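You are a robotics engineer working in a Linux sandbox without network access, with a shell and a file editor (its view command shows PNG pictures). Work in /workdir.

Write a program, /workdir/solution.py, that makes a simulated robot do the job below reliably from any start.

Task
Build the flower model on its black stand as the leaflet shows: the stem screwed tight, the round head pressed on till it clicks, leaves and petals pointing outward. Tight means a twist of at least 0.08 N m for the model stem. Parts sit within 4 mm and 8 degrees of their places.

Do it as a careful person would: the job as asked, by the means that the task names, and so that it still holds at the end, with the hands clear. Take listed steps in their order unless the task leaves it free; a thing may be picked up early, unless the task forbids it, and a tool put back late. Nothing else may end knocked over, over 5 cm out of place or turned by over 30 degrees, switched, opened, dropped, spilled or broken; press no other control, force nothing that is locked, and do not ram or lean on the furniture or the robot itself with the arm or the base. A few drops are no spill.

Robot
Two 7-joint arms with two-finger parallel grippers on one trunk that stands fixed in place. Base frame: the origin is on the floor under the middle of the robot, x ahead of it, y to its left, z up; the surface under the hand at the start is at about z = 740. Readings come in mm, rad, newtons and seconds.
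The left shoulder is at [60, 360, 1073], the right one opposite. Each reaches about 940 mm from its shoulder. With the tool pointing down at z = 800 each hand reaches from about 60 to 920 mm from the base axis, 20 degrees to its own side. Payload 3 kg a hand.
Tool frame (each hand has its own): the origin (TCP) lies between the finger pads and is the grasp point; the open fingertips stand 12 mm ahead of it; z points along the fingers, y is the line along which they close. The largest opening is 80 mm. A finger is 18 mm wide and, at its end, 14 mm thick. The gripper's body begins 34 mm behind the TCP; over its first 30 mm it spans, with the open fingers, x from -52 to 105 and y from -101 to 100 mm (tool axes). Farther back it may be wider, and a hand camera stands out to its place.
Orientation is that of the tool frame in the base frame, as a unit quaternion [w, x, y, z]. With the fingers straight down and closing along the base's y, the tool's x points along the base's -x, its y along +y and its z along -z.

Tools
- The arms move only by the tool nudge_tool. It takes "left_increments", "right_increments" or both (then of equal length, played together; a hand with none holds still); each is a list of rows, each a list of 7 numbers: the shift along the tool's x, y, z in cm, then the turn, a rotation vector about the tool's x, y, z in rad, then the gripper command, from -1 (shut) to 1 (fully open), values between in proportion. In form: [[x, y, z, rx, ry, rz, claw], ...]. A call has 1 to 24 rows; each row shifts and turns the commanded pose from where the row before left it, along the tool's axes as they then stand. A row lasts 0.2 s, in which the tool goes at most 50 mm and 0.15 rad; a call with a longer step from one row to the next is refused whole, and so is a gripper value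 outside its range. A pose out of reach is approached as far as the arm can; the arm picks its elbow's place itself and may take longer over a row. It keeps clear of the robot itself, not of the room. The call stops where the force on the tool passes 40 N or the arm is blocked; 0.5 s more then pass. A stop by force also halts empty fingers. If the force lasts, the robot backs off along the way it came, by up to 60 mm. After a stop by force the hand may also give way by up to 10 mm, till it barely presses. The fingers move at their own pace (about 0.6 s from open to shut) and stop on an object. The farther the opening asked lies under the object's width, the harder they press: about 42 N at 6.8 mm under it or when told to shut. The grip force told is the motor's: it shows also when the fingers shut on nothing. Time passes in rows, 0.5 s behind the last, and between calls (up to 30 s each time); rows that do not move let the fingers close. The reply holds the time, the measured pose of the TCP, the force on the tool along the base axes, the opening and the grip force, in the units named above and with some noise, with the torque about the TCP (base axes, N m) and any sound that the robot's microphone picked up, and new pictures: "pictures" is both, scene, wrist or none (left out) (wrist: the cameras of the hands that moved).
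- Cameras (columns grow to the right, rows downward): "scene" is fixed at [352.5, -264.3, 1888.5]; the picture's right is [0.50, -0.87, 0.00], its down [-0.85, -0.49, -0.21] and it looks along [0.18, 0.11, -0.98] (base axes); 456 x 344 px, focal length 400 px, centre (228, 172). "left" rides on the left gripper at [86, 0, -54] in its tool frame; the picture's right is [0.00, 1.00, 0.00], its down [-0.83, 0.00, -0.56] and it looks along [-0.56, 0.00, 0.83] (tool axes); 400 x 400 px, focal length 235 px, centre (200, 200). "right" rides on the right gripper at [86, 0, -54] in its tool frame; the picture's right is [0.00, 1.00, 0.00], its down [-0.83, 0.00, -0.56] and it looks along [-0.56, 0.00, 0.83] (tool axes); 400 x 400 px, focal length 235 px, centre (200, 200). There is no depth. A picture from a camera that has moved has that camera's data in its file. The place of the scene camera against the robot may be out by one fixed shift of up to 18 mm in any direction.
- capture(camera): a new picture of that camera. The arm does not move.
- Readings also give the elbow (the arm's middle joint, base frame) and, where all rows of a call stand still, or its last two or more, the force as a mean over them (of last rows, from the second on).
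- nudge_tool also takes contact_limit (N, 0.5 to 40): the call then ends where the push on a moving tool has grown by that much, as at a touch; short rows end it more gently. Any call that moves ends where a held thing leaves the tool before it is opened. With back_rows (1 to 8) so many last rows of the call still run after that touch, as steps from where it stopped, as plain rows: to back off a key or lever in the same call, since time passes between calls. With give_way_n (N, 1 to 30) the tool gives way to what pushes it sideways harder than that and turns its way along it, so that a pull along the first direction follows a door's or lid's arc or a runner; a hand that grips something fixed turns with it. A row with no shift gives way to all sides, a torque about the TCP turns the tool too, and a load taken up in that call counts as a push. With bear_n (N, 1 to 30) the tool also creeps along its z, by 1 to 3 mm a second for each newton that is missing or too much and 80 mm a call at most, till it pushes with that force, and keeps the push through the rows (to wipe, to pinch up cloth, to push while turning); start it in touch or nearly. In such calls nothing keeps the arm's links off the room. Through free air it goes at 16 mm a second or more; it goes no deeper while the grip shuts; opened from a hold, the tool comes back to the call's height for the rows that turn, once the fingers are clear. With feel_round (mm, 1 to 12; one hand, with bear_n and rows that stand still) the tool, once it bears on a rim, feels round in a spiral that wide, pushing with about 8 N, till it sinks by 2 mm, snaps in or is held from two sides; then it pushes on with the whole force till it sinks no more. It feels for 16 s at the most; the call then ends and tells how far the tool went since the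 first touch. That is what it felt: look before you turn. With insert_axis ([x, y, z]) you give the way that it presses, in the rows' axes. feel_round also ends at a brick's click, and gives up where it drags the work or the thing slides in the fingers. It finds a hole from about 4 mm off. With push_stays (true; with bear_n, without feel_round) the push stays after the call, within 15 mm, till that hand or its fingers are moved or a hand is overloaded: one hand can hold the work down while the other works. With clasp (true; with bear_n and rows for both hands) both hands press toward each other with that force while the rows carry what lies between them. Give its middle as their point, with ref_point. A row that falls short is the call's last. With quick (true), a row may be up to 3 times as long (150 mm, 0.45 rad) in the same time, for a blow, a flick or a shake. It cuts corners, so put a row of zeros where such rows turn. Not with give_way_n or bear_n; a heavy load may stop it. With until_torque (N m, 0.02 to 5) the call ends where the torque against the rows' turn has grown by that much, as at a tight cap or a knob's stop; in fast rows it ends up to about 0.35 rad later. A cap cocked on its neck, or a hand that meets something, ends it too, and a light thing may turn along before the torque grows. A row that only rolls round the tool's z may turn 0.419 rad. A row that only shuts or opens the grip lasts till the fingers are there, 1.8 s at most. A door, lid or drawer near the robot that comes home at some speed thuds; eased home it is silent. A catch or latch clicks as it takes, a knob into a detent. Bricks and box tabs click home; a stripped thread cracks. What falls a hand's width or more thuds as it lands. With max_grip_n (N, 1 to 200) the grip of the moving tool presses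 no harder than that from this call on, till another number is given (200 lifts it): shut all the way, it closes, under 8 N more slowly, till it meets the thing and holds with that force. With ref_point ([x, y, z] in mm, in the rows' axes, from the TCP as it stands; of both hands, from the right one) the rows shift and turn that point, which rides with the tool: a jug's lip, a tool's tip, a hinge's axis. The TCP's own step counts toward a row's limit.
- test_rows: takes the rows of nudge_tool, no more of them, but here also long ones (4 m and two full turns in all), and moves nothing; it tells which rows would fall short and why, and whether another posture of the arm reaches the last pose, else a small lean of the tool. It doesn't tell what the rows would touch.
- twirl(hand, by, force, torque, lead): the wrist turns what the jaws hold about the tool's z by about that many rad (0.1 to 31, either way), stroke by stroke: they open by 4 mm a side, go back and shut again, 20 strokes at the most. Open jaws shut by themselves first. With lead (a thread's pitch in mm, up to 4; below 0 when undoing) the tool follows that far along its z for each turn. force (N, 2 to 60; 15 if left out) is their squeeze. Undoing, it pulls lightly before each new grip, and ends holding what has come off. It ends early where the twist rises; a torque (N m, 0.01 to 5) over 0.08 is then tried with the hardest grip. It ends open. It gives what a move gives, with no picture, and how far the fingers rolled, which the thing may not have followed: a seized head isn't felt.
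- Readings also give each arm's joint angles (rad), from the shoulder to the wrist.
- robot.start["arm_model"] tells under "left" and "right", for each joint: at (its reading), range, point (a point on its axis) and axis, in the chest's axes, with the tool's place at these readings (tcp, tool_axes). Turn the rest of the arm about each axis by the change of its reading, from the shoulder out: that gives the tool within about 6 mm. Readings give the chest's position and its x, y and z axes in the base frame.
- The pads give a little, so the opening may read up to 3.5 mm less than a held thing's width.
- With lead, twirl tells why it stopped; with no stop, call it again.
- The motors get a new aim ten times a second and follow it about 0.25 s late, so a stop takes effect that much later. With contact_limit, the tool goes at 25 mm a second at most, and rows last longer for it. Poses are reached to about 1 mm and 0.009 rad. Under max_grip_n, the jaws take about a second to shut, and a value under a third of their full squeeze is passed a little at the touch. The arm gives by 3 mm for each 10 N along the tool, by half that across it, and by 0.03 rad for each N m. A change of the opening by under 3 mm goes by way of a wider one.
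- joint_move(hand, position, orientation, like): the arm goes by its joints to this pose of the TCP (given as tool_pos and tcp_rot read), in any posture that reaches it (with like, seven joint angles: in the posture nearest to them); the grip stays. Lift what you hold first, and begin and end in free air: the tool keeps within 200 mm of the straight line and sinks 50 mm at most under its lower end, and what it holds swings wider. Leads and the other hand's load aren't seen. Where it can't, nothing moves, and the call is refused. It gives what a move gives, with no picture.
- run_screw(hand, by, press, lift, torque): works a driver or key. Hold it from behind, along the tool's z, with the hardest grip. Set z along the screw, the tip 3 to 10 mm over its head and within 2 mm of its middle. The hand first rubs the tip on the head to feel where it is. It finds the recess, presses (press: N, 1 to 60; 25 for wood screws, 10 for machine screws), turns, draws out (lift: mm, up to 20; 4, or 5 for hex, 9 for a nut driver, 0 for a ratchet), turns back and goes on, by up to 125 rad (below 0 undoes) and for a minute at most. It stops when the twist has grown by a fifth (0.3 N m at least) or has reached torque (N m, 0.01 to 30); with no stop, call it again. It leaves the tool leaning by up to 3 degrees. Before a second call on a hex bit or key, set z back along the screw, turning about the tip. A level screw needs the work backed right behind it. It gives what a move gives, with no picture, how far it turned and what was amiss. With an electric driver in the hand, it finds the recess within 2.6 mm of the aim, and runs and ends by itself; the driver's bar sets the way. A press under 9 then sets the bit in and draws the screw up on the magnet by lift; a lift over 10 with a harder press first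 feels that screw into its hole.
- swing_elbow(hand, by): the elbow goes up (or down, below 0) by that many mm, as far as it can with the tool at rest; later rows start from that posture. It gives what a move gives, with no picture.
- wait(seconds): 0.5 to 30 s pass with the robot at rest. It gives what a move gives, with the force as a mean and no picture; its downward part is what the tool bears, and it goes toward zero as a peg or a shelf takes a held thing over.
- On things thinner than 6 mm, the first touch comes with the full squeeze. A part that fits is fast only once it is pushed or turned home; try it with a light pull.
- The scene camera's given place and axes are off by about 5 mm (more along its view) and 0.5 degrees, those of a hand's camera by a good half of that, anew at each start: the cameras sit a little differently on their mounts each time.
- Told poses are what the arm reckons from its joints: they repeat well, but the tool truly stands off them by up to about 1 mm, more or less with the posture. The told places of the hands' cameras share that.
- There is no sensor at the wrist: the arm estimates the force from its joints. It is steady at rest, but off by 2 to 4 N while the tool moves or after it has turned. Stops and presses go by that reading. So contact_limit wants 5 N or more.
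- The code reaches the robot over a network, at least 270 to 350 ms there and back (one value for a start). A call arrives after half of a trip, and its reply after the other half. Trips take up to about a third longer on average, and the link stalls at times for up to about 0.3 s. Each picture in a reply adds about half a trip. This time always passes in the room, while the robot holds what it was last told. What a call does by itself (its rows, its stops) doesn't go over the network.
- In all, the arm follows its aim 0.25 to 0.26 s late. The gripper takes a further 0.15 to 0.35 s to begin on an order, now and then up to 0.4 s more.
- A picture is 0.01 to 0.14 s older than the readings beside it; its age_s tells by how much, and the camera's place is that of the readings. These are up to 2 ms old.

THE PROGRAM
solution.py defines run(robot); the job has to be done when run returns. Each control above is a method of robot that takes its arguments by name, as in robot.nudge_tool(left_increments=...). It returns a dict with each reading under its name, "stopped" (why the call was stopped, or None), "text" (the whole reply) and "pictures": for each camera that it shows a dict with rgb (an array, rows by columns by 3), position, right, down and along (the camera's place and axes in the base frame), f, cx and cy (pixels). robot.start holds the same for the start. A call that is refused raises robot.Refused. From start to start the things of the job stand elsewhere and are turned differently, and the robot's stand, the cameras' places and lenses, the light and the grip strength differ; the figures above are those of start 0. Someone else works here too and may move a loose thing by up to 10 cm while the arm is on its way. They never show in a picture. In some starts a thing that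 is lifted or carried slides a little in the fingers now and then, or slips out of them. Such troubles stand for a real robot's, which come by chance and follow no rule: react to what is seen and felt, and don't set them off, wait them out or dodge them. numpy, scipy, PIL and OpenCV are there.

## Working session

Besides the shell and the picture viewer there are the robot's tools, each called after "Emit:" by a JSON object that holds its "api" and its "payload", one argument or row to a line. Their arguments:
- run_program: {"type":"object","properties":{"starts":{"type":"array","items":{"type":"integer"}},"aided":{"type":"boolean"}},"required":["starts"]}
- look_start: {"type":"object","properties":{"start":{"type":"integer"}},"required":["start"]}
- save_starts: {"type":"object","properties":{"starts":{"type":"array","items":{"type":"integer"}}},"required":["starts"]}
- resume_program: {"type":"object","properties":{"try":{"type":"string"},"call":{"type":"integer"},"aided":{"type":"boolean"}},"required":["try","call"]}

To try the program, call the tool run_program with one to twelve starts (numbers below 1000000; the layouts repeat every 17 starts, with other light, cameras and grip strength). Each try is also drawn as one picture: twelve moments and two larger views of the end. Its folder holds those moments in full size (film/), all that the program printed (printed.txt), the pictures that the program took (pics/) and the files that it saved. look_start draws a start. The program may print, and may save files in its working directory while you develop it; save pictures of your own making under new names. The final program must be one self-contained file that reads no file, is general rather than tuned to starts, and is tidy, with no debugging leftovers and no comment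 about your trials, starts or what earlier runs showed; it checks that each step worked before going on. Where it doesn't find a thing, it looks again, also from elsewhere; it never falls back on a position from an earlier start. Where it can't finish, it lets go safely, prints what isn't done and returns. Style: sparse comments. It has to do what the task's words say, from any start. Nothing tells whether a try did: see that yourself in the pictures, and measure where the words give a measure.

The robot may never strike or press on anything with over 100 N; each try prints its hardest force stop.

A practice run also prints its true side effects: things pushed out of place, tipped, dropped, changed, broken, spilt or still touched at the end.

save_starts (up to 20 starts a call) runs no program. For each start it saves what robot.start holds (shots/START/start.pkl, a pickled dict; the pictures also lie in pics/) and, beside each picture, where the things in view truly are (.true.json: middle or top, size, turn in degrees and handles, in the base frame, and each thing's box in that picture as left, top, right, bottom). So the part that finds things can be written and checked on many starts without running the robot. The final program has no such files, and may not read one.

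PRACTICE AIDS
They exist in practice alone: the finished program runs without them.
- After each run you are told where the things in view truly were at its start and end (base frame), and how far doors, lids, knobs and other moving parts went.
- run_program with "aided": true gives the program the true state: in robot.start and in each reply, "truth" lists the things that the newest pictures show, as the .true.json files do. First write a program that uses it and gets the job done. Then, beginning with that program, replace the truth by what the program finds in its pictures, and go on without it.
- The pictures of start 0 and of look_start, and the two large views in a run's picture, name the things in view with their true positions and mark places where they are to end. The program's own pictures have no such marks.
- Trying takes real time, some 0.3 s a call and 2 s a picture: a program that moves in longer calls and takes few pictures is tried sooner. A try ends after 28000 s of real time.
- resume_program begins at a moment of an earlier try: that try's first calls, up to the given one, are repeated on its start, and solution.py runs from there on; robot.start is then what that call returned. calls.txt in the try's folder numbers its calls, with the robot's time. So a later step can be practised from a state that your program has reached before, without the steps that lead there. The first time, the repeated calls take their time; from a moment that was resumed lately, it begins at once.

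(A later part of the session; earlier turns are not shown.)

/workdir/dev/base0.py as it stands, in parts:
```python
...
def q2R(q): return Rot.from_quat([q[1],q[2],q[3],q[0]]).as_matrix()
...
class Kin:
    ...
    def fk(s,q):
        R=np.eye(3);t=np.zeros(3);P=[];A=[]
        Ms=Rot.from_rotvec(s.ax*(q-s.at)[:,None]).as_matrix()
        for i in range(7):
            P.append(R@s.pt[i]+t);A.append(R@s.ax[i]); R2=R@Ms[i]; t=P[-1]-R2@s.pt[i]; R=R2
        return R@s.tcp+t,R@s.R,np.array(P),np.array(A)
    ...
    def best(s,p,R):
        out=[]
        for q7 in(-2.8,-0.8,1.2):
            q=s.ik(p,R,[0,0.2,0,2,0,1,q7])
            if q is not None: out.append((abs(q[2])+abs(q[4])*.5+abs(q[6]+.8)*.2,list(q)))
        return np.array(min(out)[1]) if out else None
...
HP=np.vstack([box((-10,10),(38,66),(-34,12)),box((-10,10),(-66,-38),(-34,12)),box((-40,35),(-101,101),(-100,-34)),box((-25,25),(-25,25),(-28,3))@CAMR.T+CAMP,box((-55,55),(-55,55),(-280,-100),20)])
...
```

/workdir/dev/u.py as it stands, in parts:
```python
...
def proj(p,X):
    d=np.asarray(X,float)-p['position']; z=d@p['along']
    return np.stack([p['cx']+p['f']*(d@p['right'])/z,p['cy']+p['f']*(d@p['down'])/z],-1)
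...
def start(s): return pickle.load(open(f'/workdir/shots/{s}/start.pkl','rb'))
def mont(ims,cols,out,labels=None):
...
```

View /workdir/tmp/a.png

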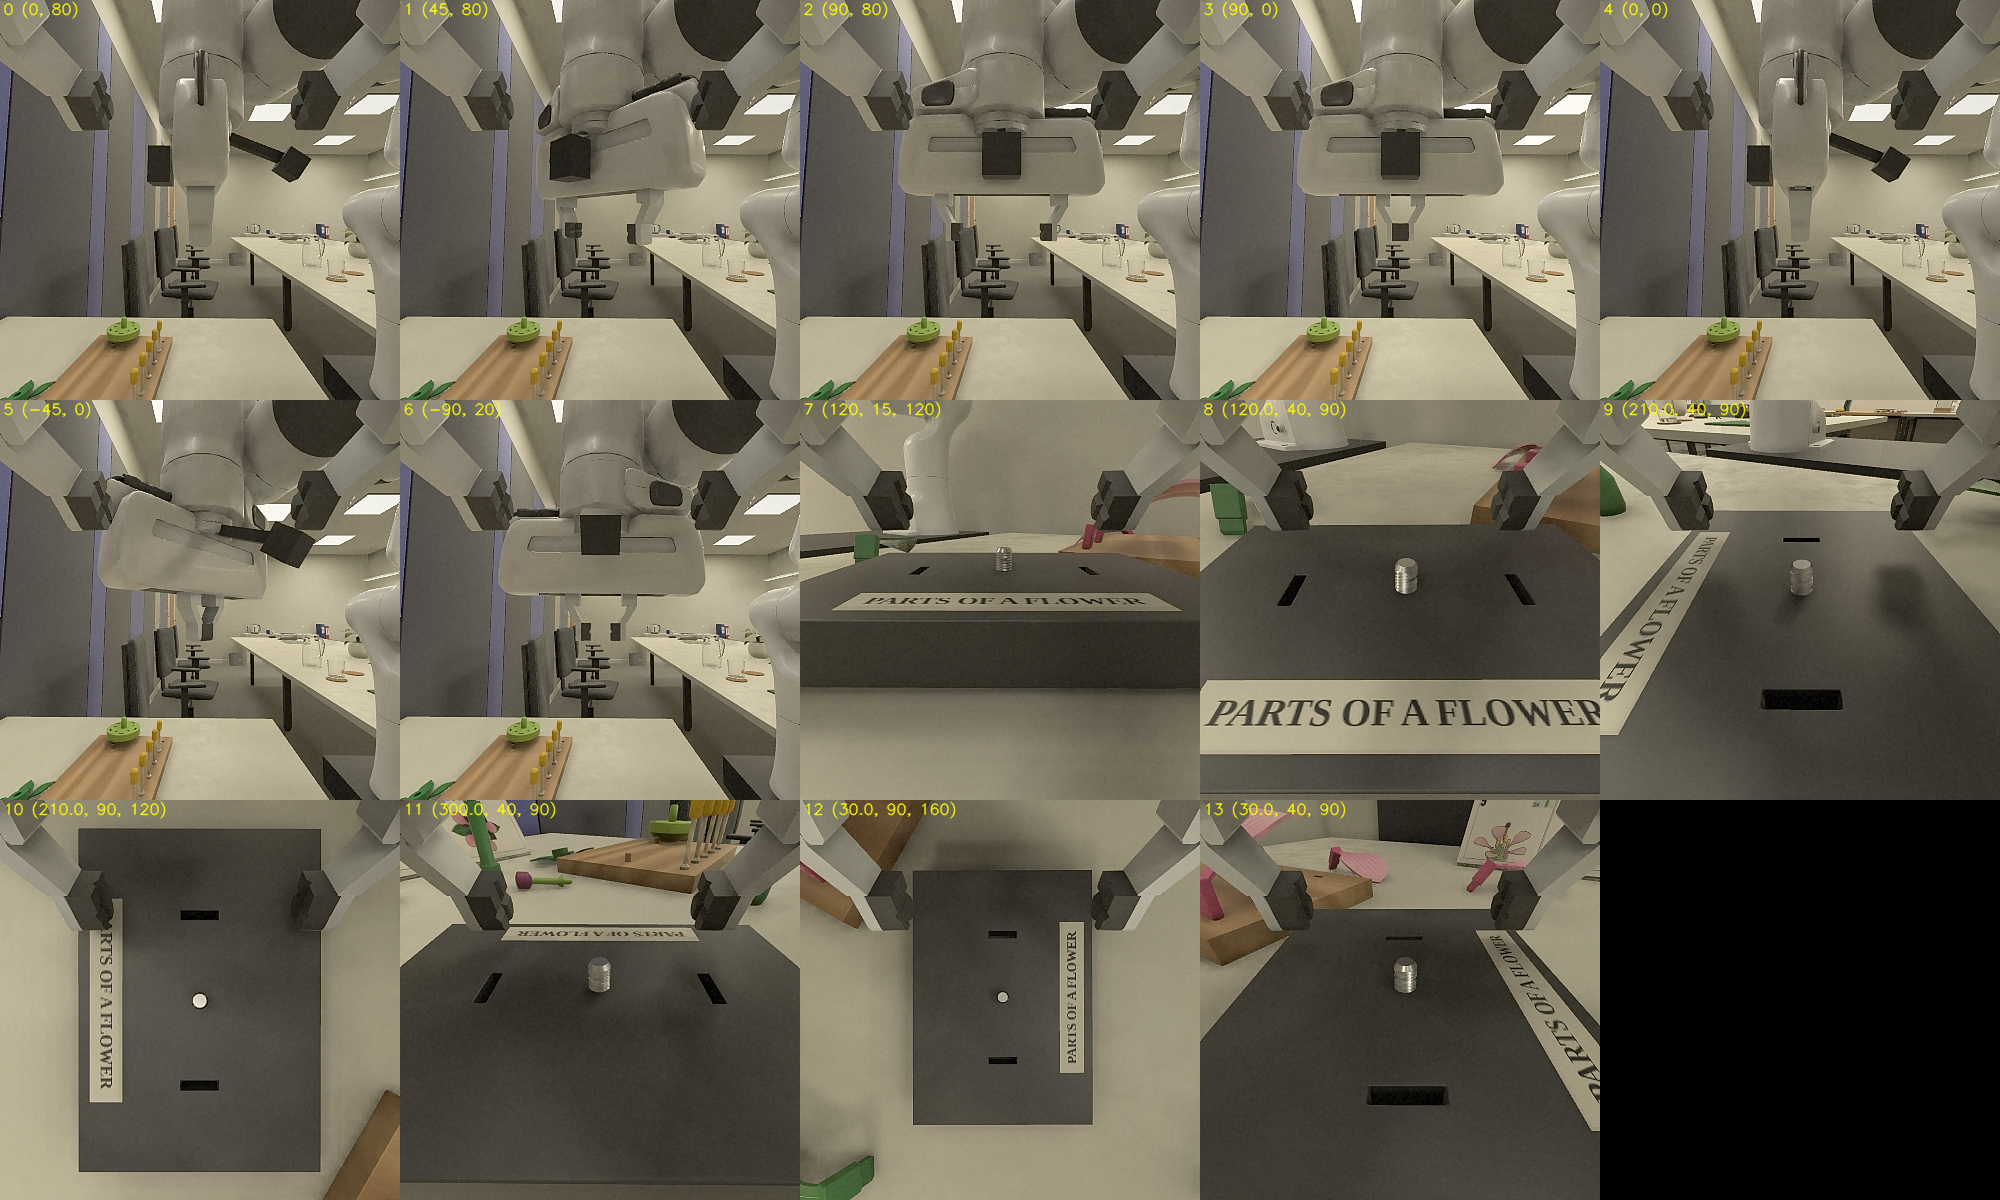

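View /workdir/tmp/b.png

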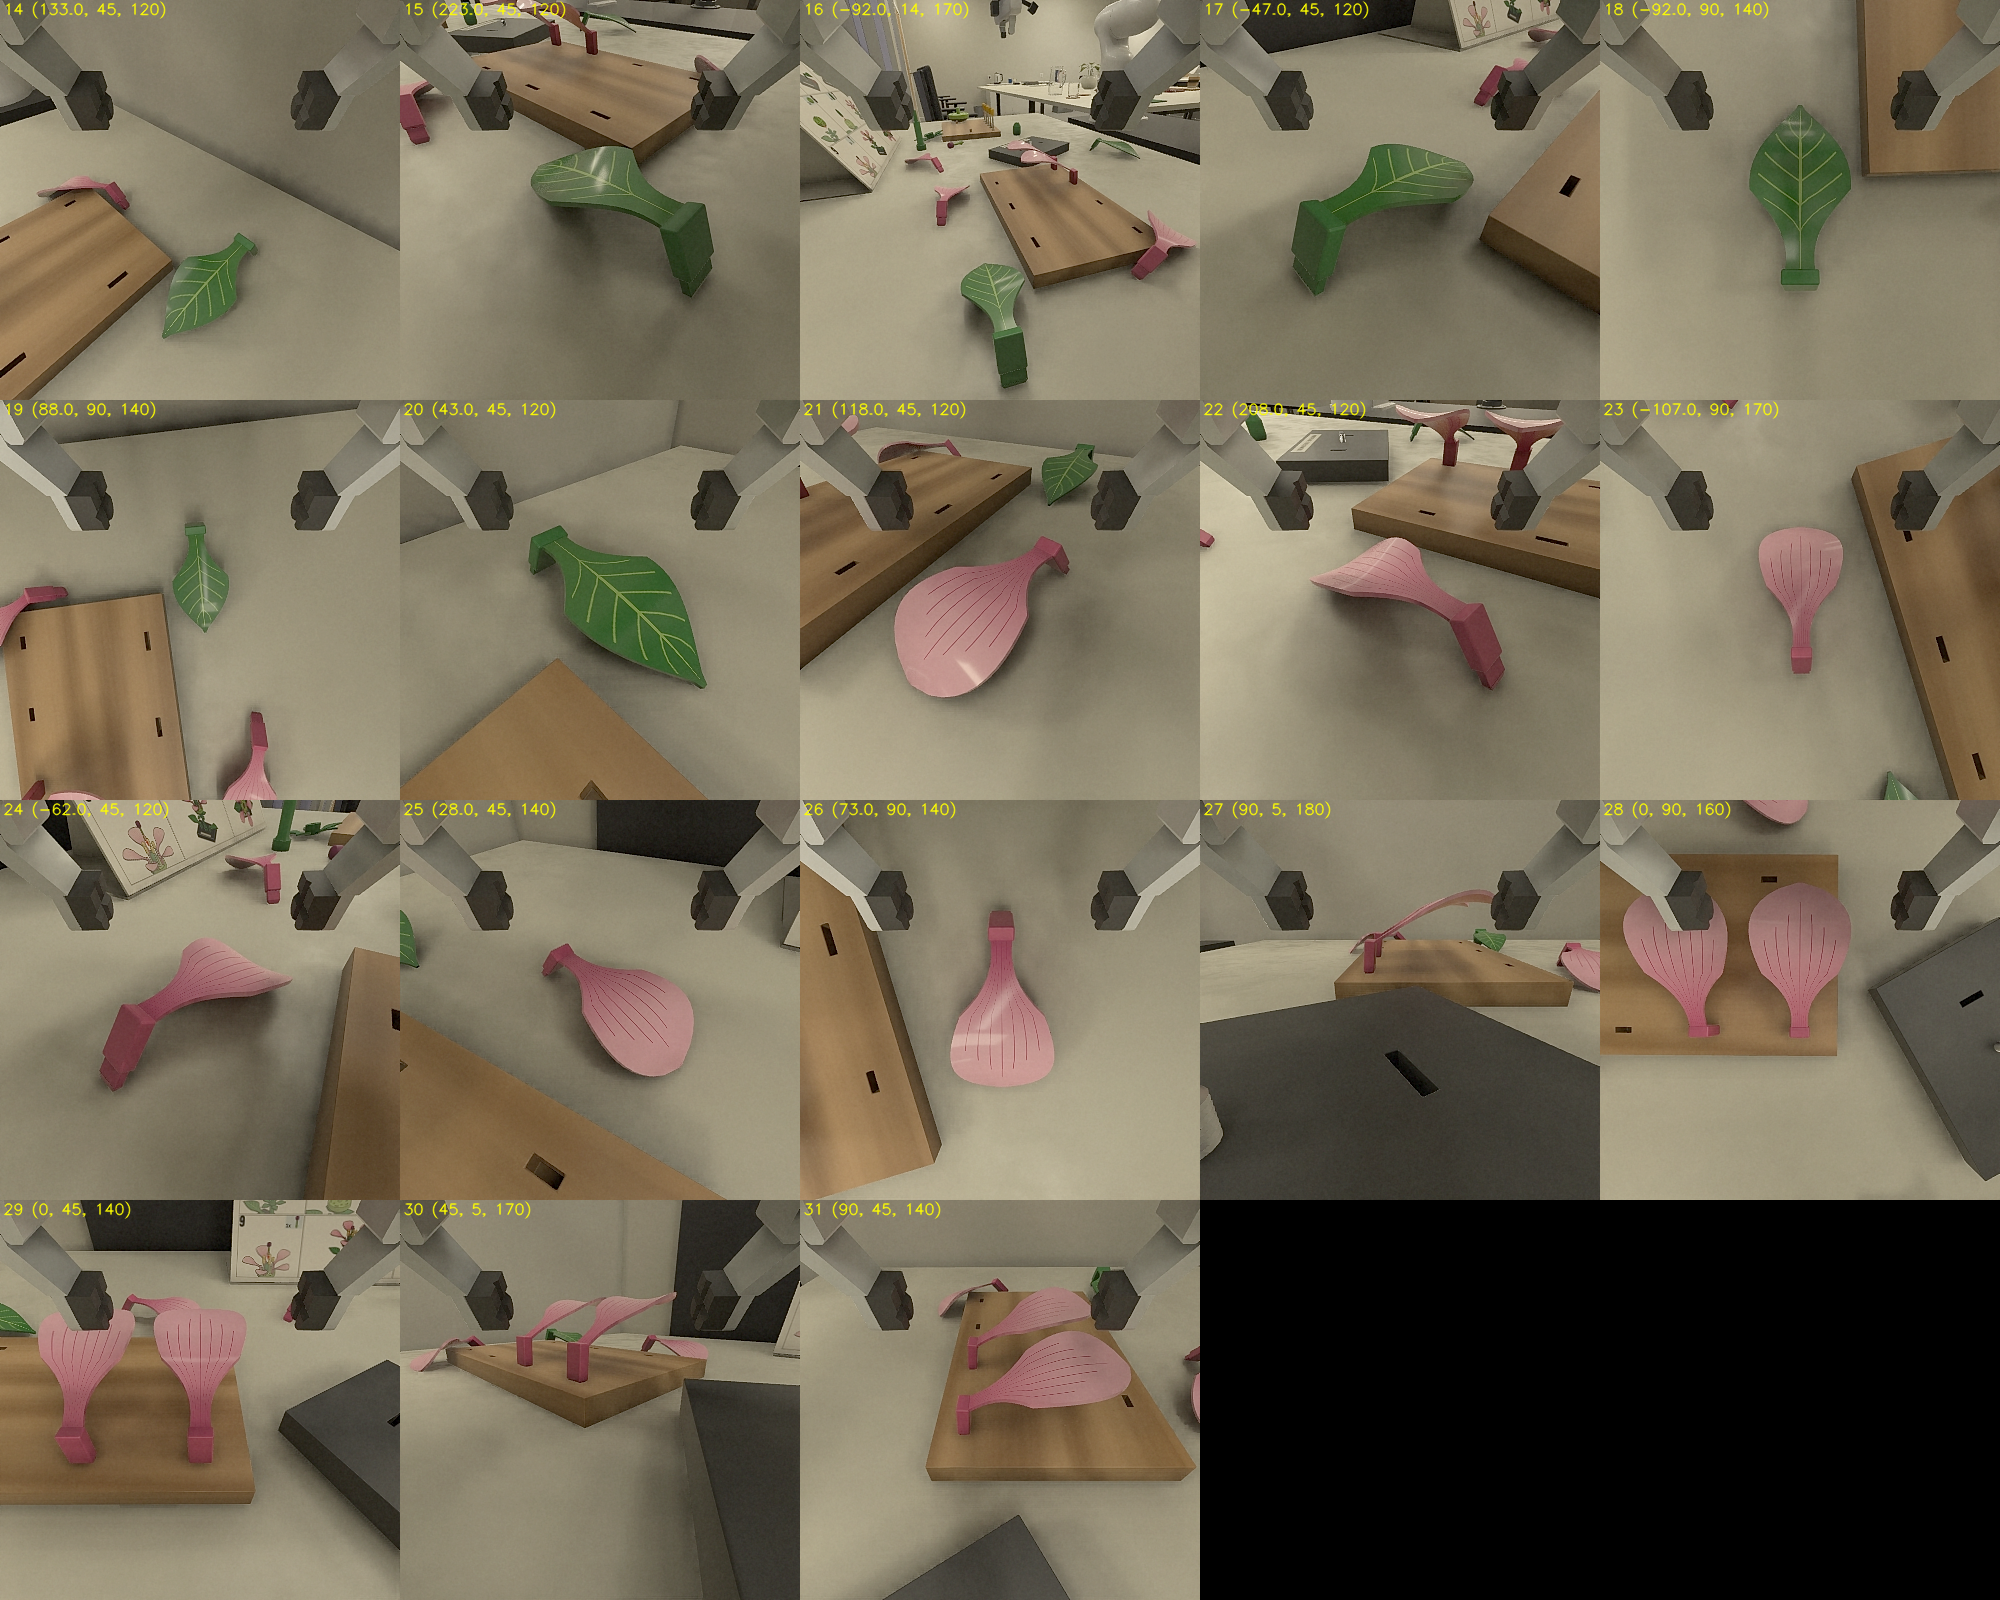

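```bash
cd /workdir; cat > tmp/a.py <<'E'
import sys; sys.path.insert(0,'dev')
from u import *
L=pickle.load(open('runs/004_start14/survey.pkl','rb'))
def g(im): return (255*(im/255.)**0.6).astype(np.uint8)
C={'pod':([477,-274,760],30),'stigma':([687,-208,748],42),'stem':([786,-215,794],62),'sepal':([761,-339,755],60),'head':([632,-515,790],62),'stamen':([548,-450,792],50)}
ims=[];lb=[]
for i,l in enumerate(L):
    if l[0] in C:
        c,r=C[l[0]];p=l[3];uv=proj(p,c);s=r*p['f']/((c-p['position'])@p['along'])
        k=140/s
        M=np.array([[-k,0,140+k*uv[0]],[0,-k,140+k*uv[1]]])
        ims.append(g(cv2.warpAffine(p['rgb'],M,(280,280),flags=cv2.INTER_CUBIC)));lb.append(f'{i} {l[1]}')
mont(ims,7,'tmp/a.png',lb)
E
python3 tmp/a.py
```

```text
(no output)
```

View /workdir/tmp/a.png

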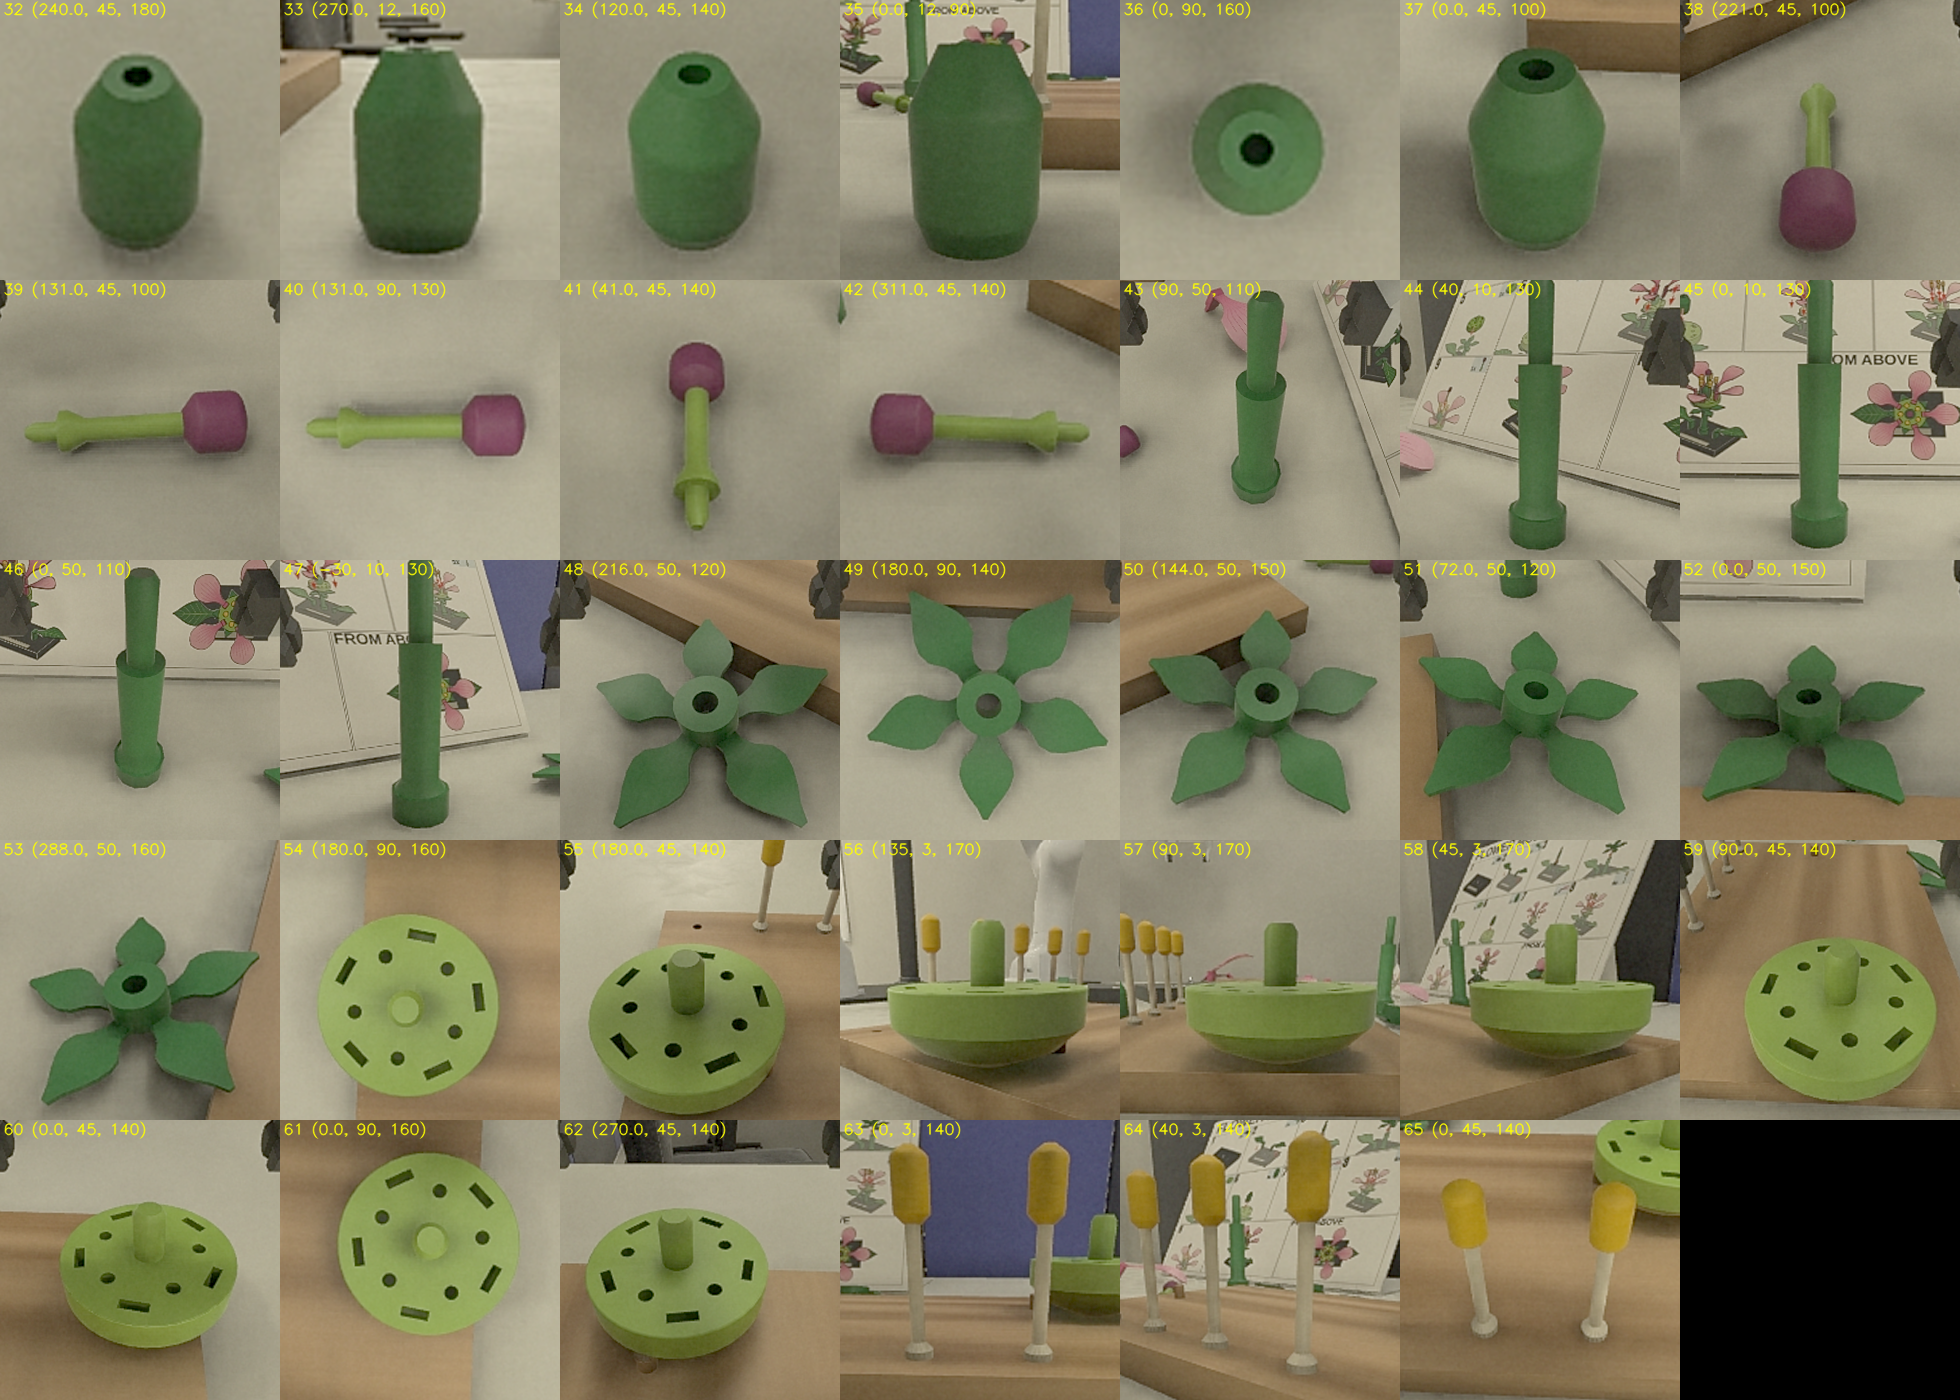

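```bash
cd /workdir; cat > tmp/a.py <<'E'
import sys; sys.path.insert(0,'dev')
from u import *
H=np.zeros((400,400));C=np.zeros((400,400,3))
W=[]
for s in range(17):
    for h in('left','right'):
        p=start(s)['pictures'][h]; im=cv2.GaussianBlur(p['rgb'].astype(np.float32),(0,0),0.7)
        g=np.stack(np.meshgrid(np.arange(330,830,2.),np.arange(-640,460,2.),[745.]),-1).reshape(-1,3)
        uv=proj(p,g).round().astype(int); ok=(uv>=0).all(1)&(uv[:,0]<400)&(uv[:,1]<260)
        uv=np.unique(uv[ok],axis=0); px=im[uv[:,1],uv[:,0]]
        ch=np.log((px[:,[0,2]]+4)/(px[:,[1]]+4)); br=px[:,1]>np.median(px[:,1])*.9
        w=np.median(ch[br],0); W.append([*w,np.median(px[br,1])])
        k=((ch-w)*100+[170,270]).astype(int).clip(0,399)
        np.add.at(H,(k[:,1],k[:,0]),1);np.add.at(C,(k[:,1],k[:,0]),px)
W=np.array(W);print(W.min(0),W.max(0),W.mean(0))
A=(np.log1p(H)/6).clip(0,1)*255; A=np.dstack([A]*3).astype(np.uint8); B=(C/np.maximum(H,1)[...,None]*1.6).clip(0,255).astype(np.uint8)
for I in(A,B):
    I[20::50,::4]=(0,120,255);I[::4,20::50]=(0,120,255)
mont([cv2.resize(x,None,fx=2,fy=2,interpolation=0) for x in(A,B)],2,'tmp/a.png')
L=pickle.load(open('runs/004_start14/survey.pkl','rb'))
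sys.path.insert(0,'.');import solution as S
st=start(14)
for i in list(range(7,66,4))+[14,16,19]:
    l=L[i];h='left' if i<32 else 'right';K=S.Kin(st,h);q=np.array(l[2][h+'_joint angles']);p=np.array(l[2][h+'_tool_pos']);R=S.q2R(l[2][h+'_tcp_rot'])
    b=K.best(p,R); f=K.fk(q)
    print(i,q,None if b is None else (b-q)[[0,2]],f[0]-p,R.T@(l[3]['position']-p), np.round(R.T@l[3]['along']*100,2))
    if i in(14,16,19): print('   elbow',f[2][3],'wrist',f[2][4],'hand ymax',(S.HP@R.T+p)[:,1].max())
print(L[20][2]['left_tcp_rot'],L[20][3]['position'],L[20][3]['along']*100)
E
python3 tmp/a.py
```

```text
[ -0.1   -0.25 105.61] [  0.1   -0.07 157.77] [  0.03  -0.16 129.49]
7 [ 0.56  1.04  0.34  1.17 -0.42  1.61 -3.23] [ 0.02 -0.03] [ 0.33  0.68 -0.43] [ 85.4    0.2  -54.06] [-56.04  -0.23  82.81]
11 [ 0.81  0.65 -0.04  2.01  0.43  0.23 -0.68] [-0.04  0.04] [-0.22 -0.76  0.11] [ 86.75   0.14 -54.31] [-56.26  -0.06  82.68]
15 [-0.18  0.74  0.19  1.71 -0.    0.85 -2.42] [ 0.17 -0.19] [ 0.   -0.05  0.28] [ 85.78  -0.72 -54.48] [-56.07  -0.18  82.81]
19 [-0.31  0.6   0.19  1.69  0.52  1.07  0.97] [ 0.11 -0.13] [ 0.11 -0.17 -0.41] [ 85.85   0.43 -54.16] [-56.28   0.01  82.65]
   elbow [ 298.99  420.97 1287.13] wrist [ 642.02  453.16 1098.61] hand ymax 576.9837143171828
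23 [ 0.38  0.88  0.15  1.39 -0.78  1.15 -0.96] [ 0.06 -0.08] [-0.58 -0.63  0.1 ] [ 86.42  -0.51 -54.24] [-56.28  -0.16  82.66]
27 [ 0.31  0.83  0.5   1.62 -0.82  1.38 -3.54] [ 0.07 -0.1 ] [ 0.16 -0.09  0.45] [ 85.73   0.51 -53.92] [-56.31  -0.    82.64]
31 [ 1.21  0.54 -0.69  2.11  0.27  0.72  1.93] [-0.08  0.08] [-0.42  0.81 -0.42] [ 85.82   0.04 -54.23] [-56.36  -0.06  82.61]
35 [ 1.5   0.77 -0.97  2.5   2.67  0.37 -1.83] [-0.1   0.06] [-0.04  0.29 -0.12] [ 86.63  -0.2  -53.79] [-56.18  -0.01  82.73]
39 [-0.01  0.74  0.27  1.78 -0.03  0.72 -2.06] [ 0.18 -0.2 ] [0.19 1.06 0.63] [ 86.26   0.15 -53.97] [-56.17  -0.09  82.74]
43 [ 0.16  0.87  0.06  1.37  0.07  0.88 -1.41] [ 0.1  -0.13] [ 0.16  0.4  -0.2 ] [ 86.28   0.14 -53.75] [-56.19  -0.11  82.73]
47 [ 0.87  0.89 -0.67  1.83 -0.12  0.19  1.13] [-0.02  0.01] [-0.4  -0.17 -0.64] [ 86.52  -0.39 -53.82] [-56.26  -0.09  82.67]
51 [-0.11  0.83  0.16  1.57 -0.04  0.72 -1.22] [ 0.06 -0.07] [-0.21 -0.26 -0.3 ] [ 86.56   0.33 -53.86] [-56.14  -0.2   82.75]
55 [-0.24  0.53 -0.01  1.88 -0.05  0.91 -3.36] [ 0.05 -0.06] [0.19 0.27 0.34] [ 85.81   0.19 -53.5 ] [-56.27   0.03  82.67]
59 [-0.45  0.48  0.14  2.01  0.17  0.73 -2.02] [ 0.1 -0.1] [ 0.02 -0.3   0.28] [ 86.56   0.43 -53.98] [-56.14  -0.07  82.76]
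63 [ 0.05  0.33 -0.2   2.44  2.66  0.28 -2.75] [-0.2   0.18] [0.08 0.2  0.36] [ 86.66   0.05 -54.07] [-56.26  -0.2   82.67]
14 [-0.48  0.63  0.63  1.68 -0.54  1.14 -3.6 ] [-0.07  0.09] [ 0.54 -0.18  0.85] [ 85.78  -0.19 -54.5 ] [-56.19  -0.03  82.72]
   elbow [ 295.88  427.57 1288.6 ] wrist [ 648.26  350.86 1133.09] hand ymax 442.37882851079746
16 [-0.27  0.58  0.13  1.66  0.43  1.12 -2.24] [ 0.14 -0.17] [-0.64  0.38 -0.18] [ 86.27  -0.56 -54.53] [-56.28  -0.07  82.66]
   elbow [ 295.2   414.58 1292.97] wrist [ 645.31  460.67 1121.1 ] hand ymax 582.6652475203949
19 [-0.31  0.6   0.19  1.69  0.52  1.07  0.97] [ 0.11 -0.13] [ 0.11 -0.17 -0.41] [ 85.85   0.43 -54.16] [-56.28   0.01  82.65]
   elbow [ 298.99  420.97 1287.13] wrist [ 642.02  453.16 1098.61] hand ymax 576.9837143171828
[0.088, -0.366, 0.926, 0.035] [646.4 301.  837.5] [ 51.84  48.31 -70.56]
```

View /workdir/tmp/a.png

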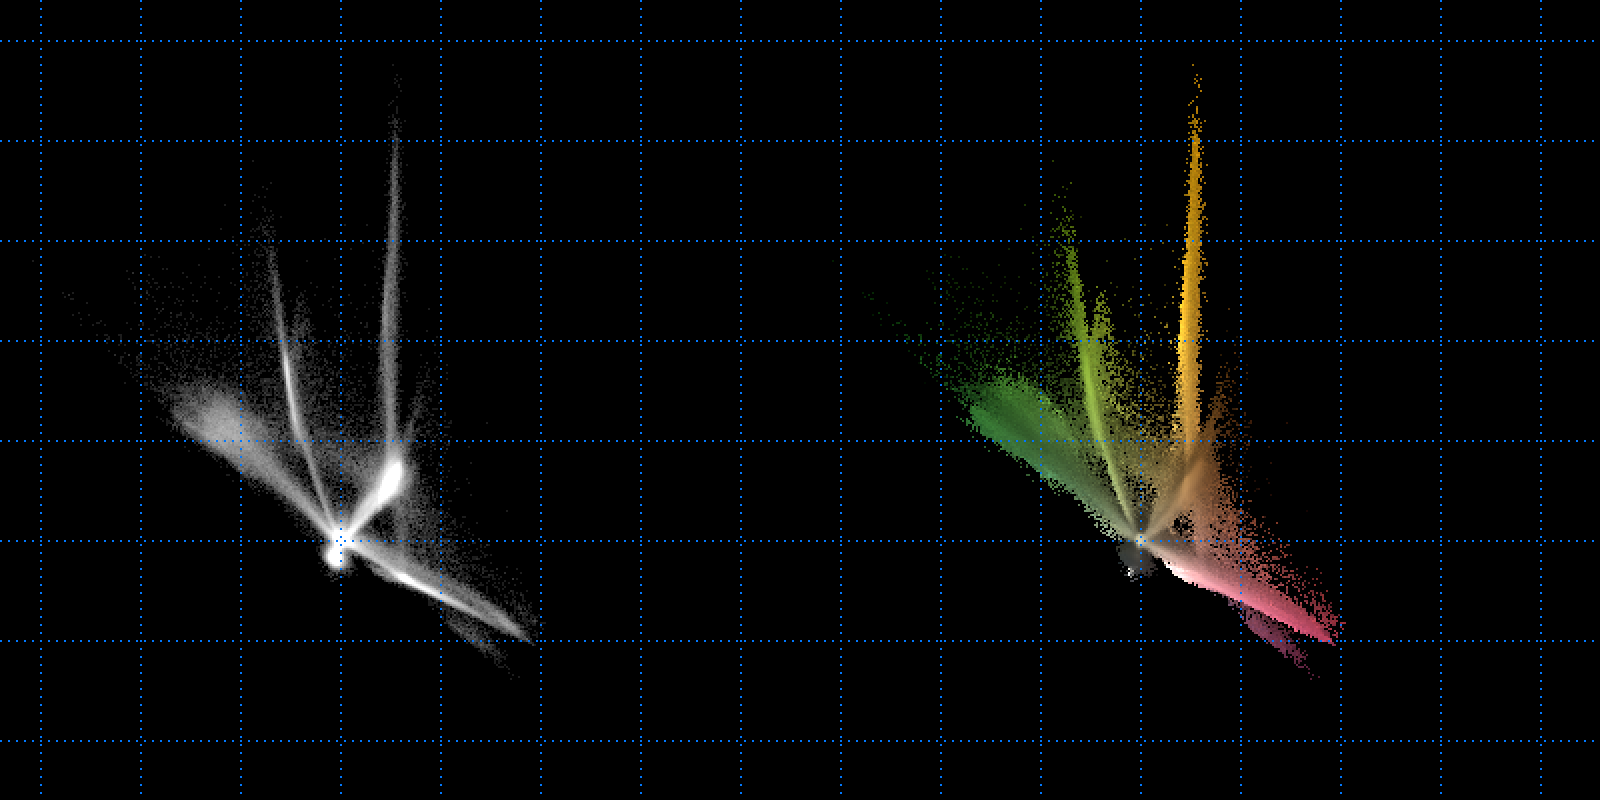

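```bash
cd /workdir; cat > tmp/a.py <<'E'
import sys; sys.path.insert(0,'dev')
from u import *
L=pickle.load(open('runs/004_start14/survey.pkl','rb'))
for l in L[:7]: print(l[2]['left_tool_pos'],l[2]['left_tcp_rot'],l[3]['position'],l[3]['along']*100,l[2]['right_tool_pos'],l[2]['right_gripper_width'])
ims=[]
for s in range(17):
    p=start(s)['pictures']['scene']
    X,Y=np.meshgrid(np.arange(1300,0,-4.),np.arange(750,-850,-4.),indexing='ij')
    uv=proj(p,np.dstack([X,Y,X*0+740])).astype(np.float32)
    im=cv2.remap(p['rgb'],uv[...,0],uv[...,1],cv2.INTER_LINEAR)
    im=(255*(im/255.)**.7).astype(np.uint8)
    im[::25,12::25]=(0,255,255);im[1::25,12::25]=(0,255,255); im[::3,(750-500)//4]=(255,0,0); im[(1300-900)//4,::3]=(255,0,0); im[(1300-300)//4,::3]=(255,0,0)
    ims.append(im)
mont(ims,5,'tmp/a.png',list(range(17)))
E
python3 tmp/a.py
```

```text
[449.9, 0.9, 1108.9] [0.356, 0.609, 0.613, -0.357] [ 448.9   90.9 1060.4] [  0.37 -99.66   8.25] [450.3, -150.2, 1050.0] 79.9
[449.9, 0.9, 1108.8] [0.356, 0.609, 0.613, -0.357] [ 448.9   90.9 1060.4] [  0.37 -99.66   8.25] [449.8, -149.9, 1050.1] 79.9
[449.9, 0.9, 1108.8] [0.356, 0.609, 0.613, -0.357] [ 448.9   90.9 1060.4] [  0.37 -99.66   8.25] [449.4, -149.9, 1049.8] 79.9
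[449.9, 0.9, 1108.8] [0.356, 0.609, 0.613, -0.357] [ 448.9   90.9 1060.4] [  0.37 -99.66   8.25] [450.3, -150.0, 1049.9] 0.0
[449.8, 0.9, 1108.8] [0.356, 0.609, 0.613, -0.357] [ 448.9   90.8 1060.4] [  0.36 -99.66   8.25] [450.5, -149.7, 1050.1] 0.0
[449.9, 0.9, 1108.9] [0.356, 0.609, 0.613, -0.357] [ 448.9   90.9 1060.4] [  0.37 -99.66   8.25] [449.7, -150.6, 1050.0] 0.0
[449.8, 0.9, 1108.8] [0.356, 0.609, 0.613, -0.357] [ 448.9   90.9 1060.4] [  0.36 -99.66   8.25] [450.3, -149.7, 1050.0] 20.0
```

View /workdir/tmp/a.png

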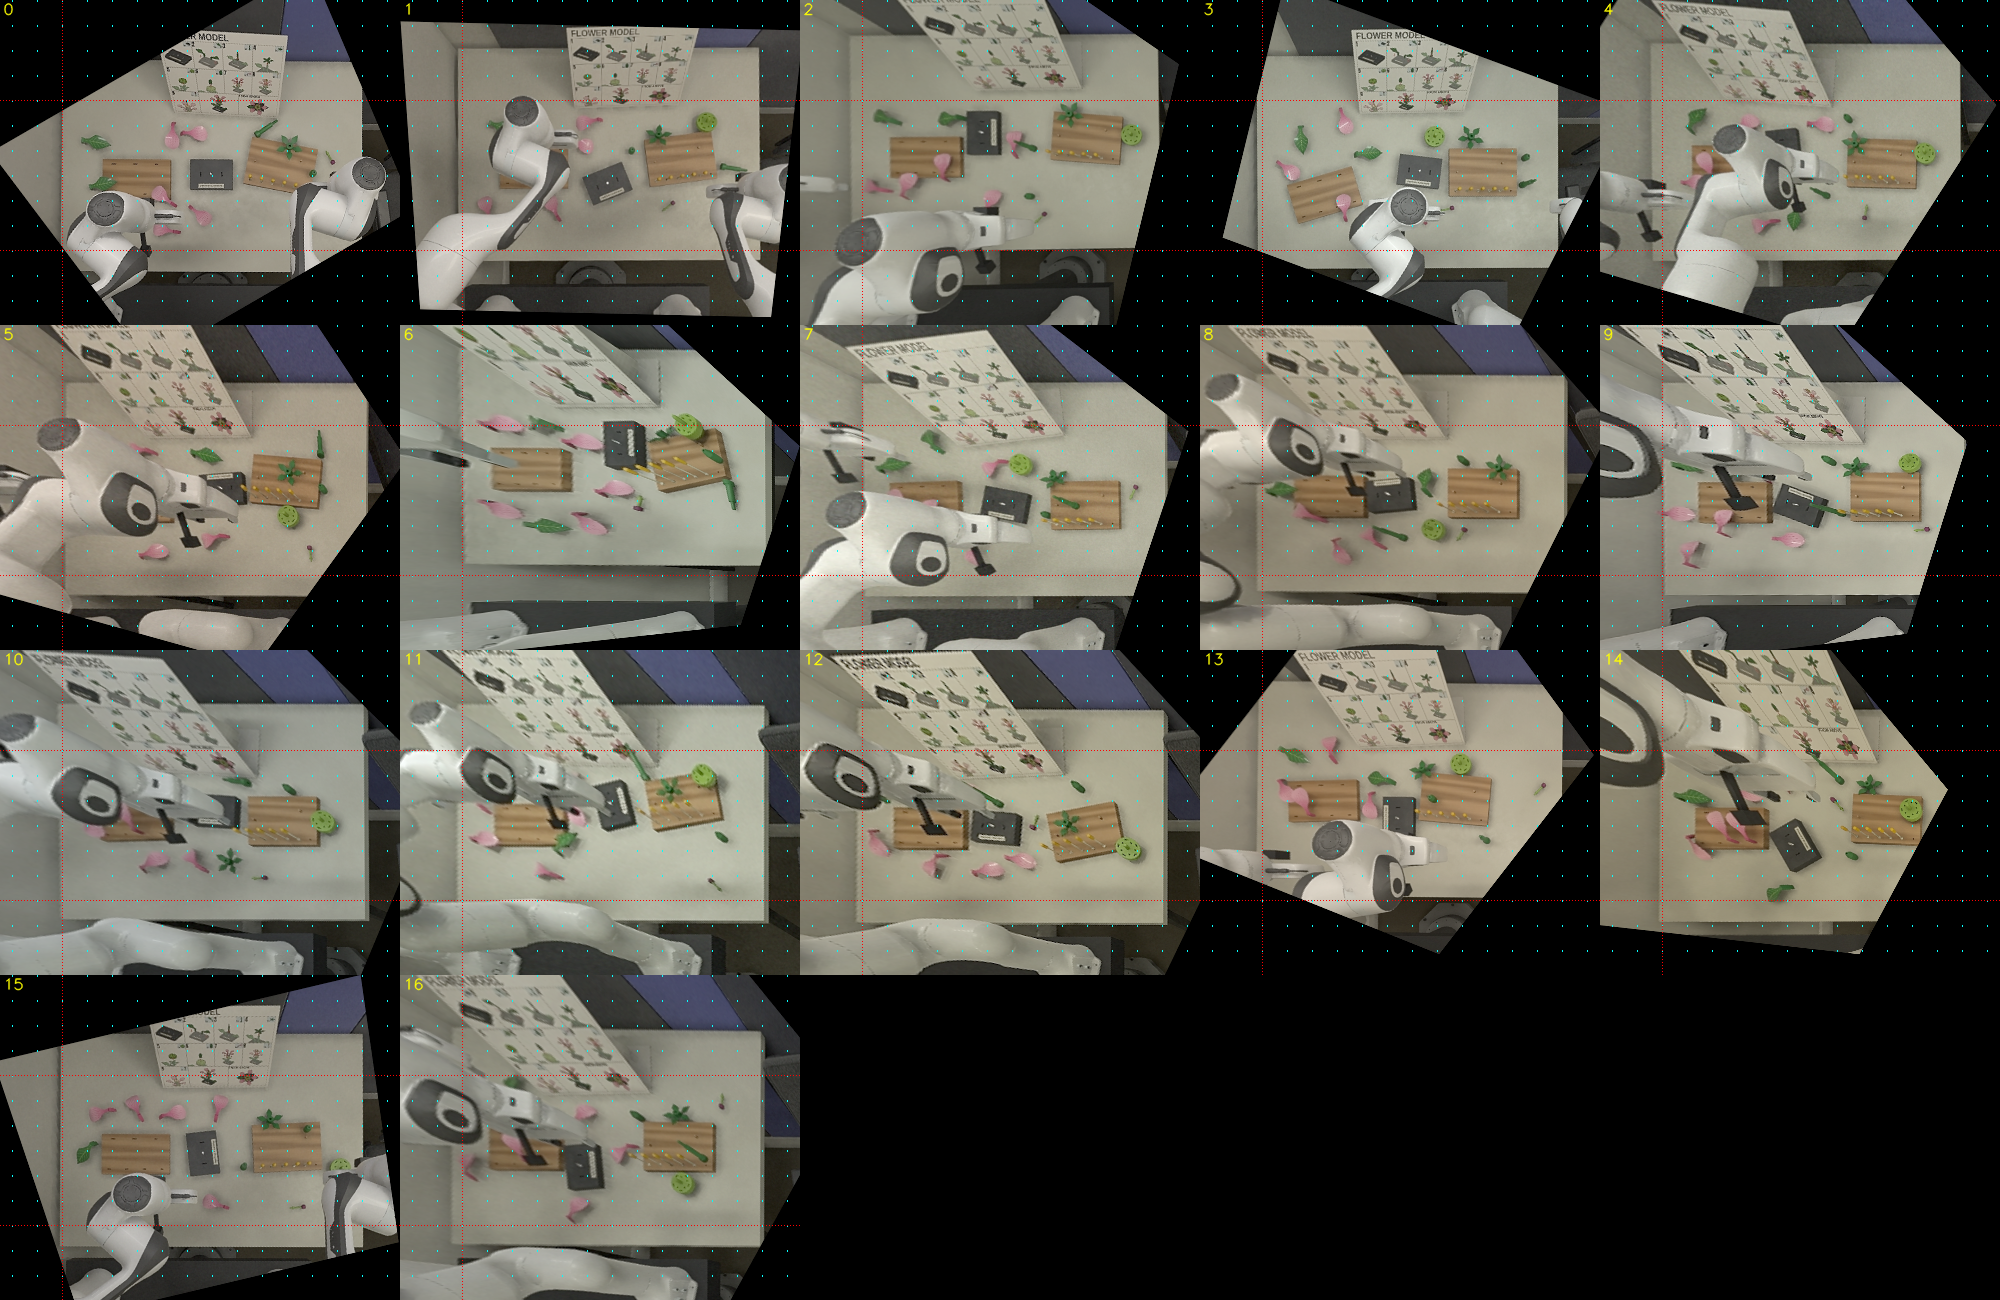

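```bash
cd /workdir; cat > tmp/a.py <<'E'
import sys; sys.path.insert(0,'dev')
from u import *
ims=[]
for s in (1,12,6,2):
    p=start(s)['pictures']['scene']
    im=(255*(p['rgb']/255.)**.55).astype(np.uint8); im=cv2.resize(im,None,fx=2,fy=2,interpolation=cv2.INTER_CUBIC)
    ims.append(im)
mont(ims,2,'tmp/a.png')
E
python3 tmp/a.py
```

```text
(no output)
```

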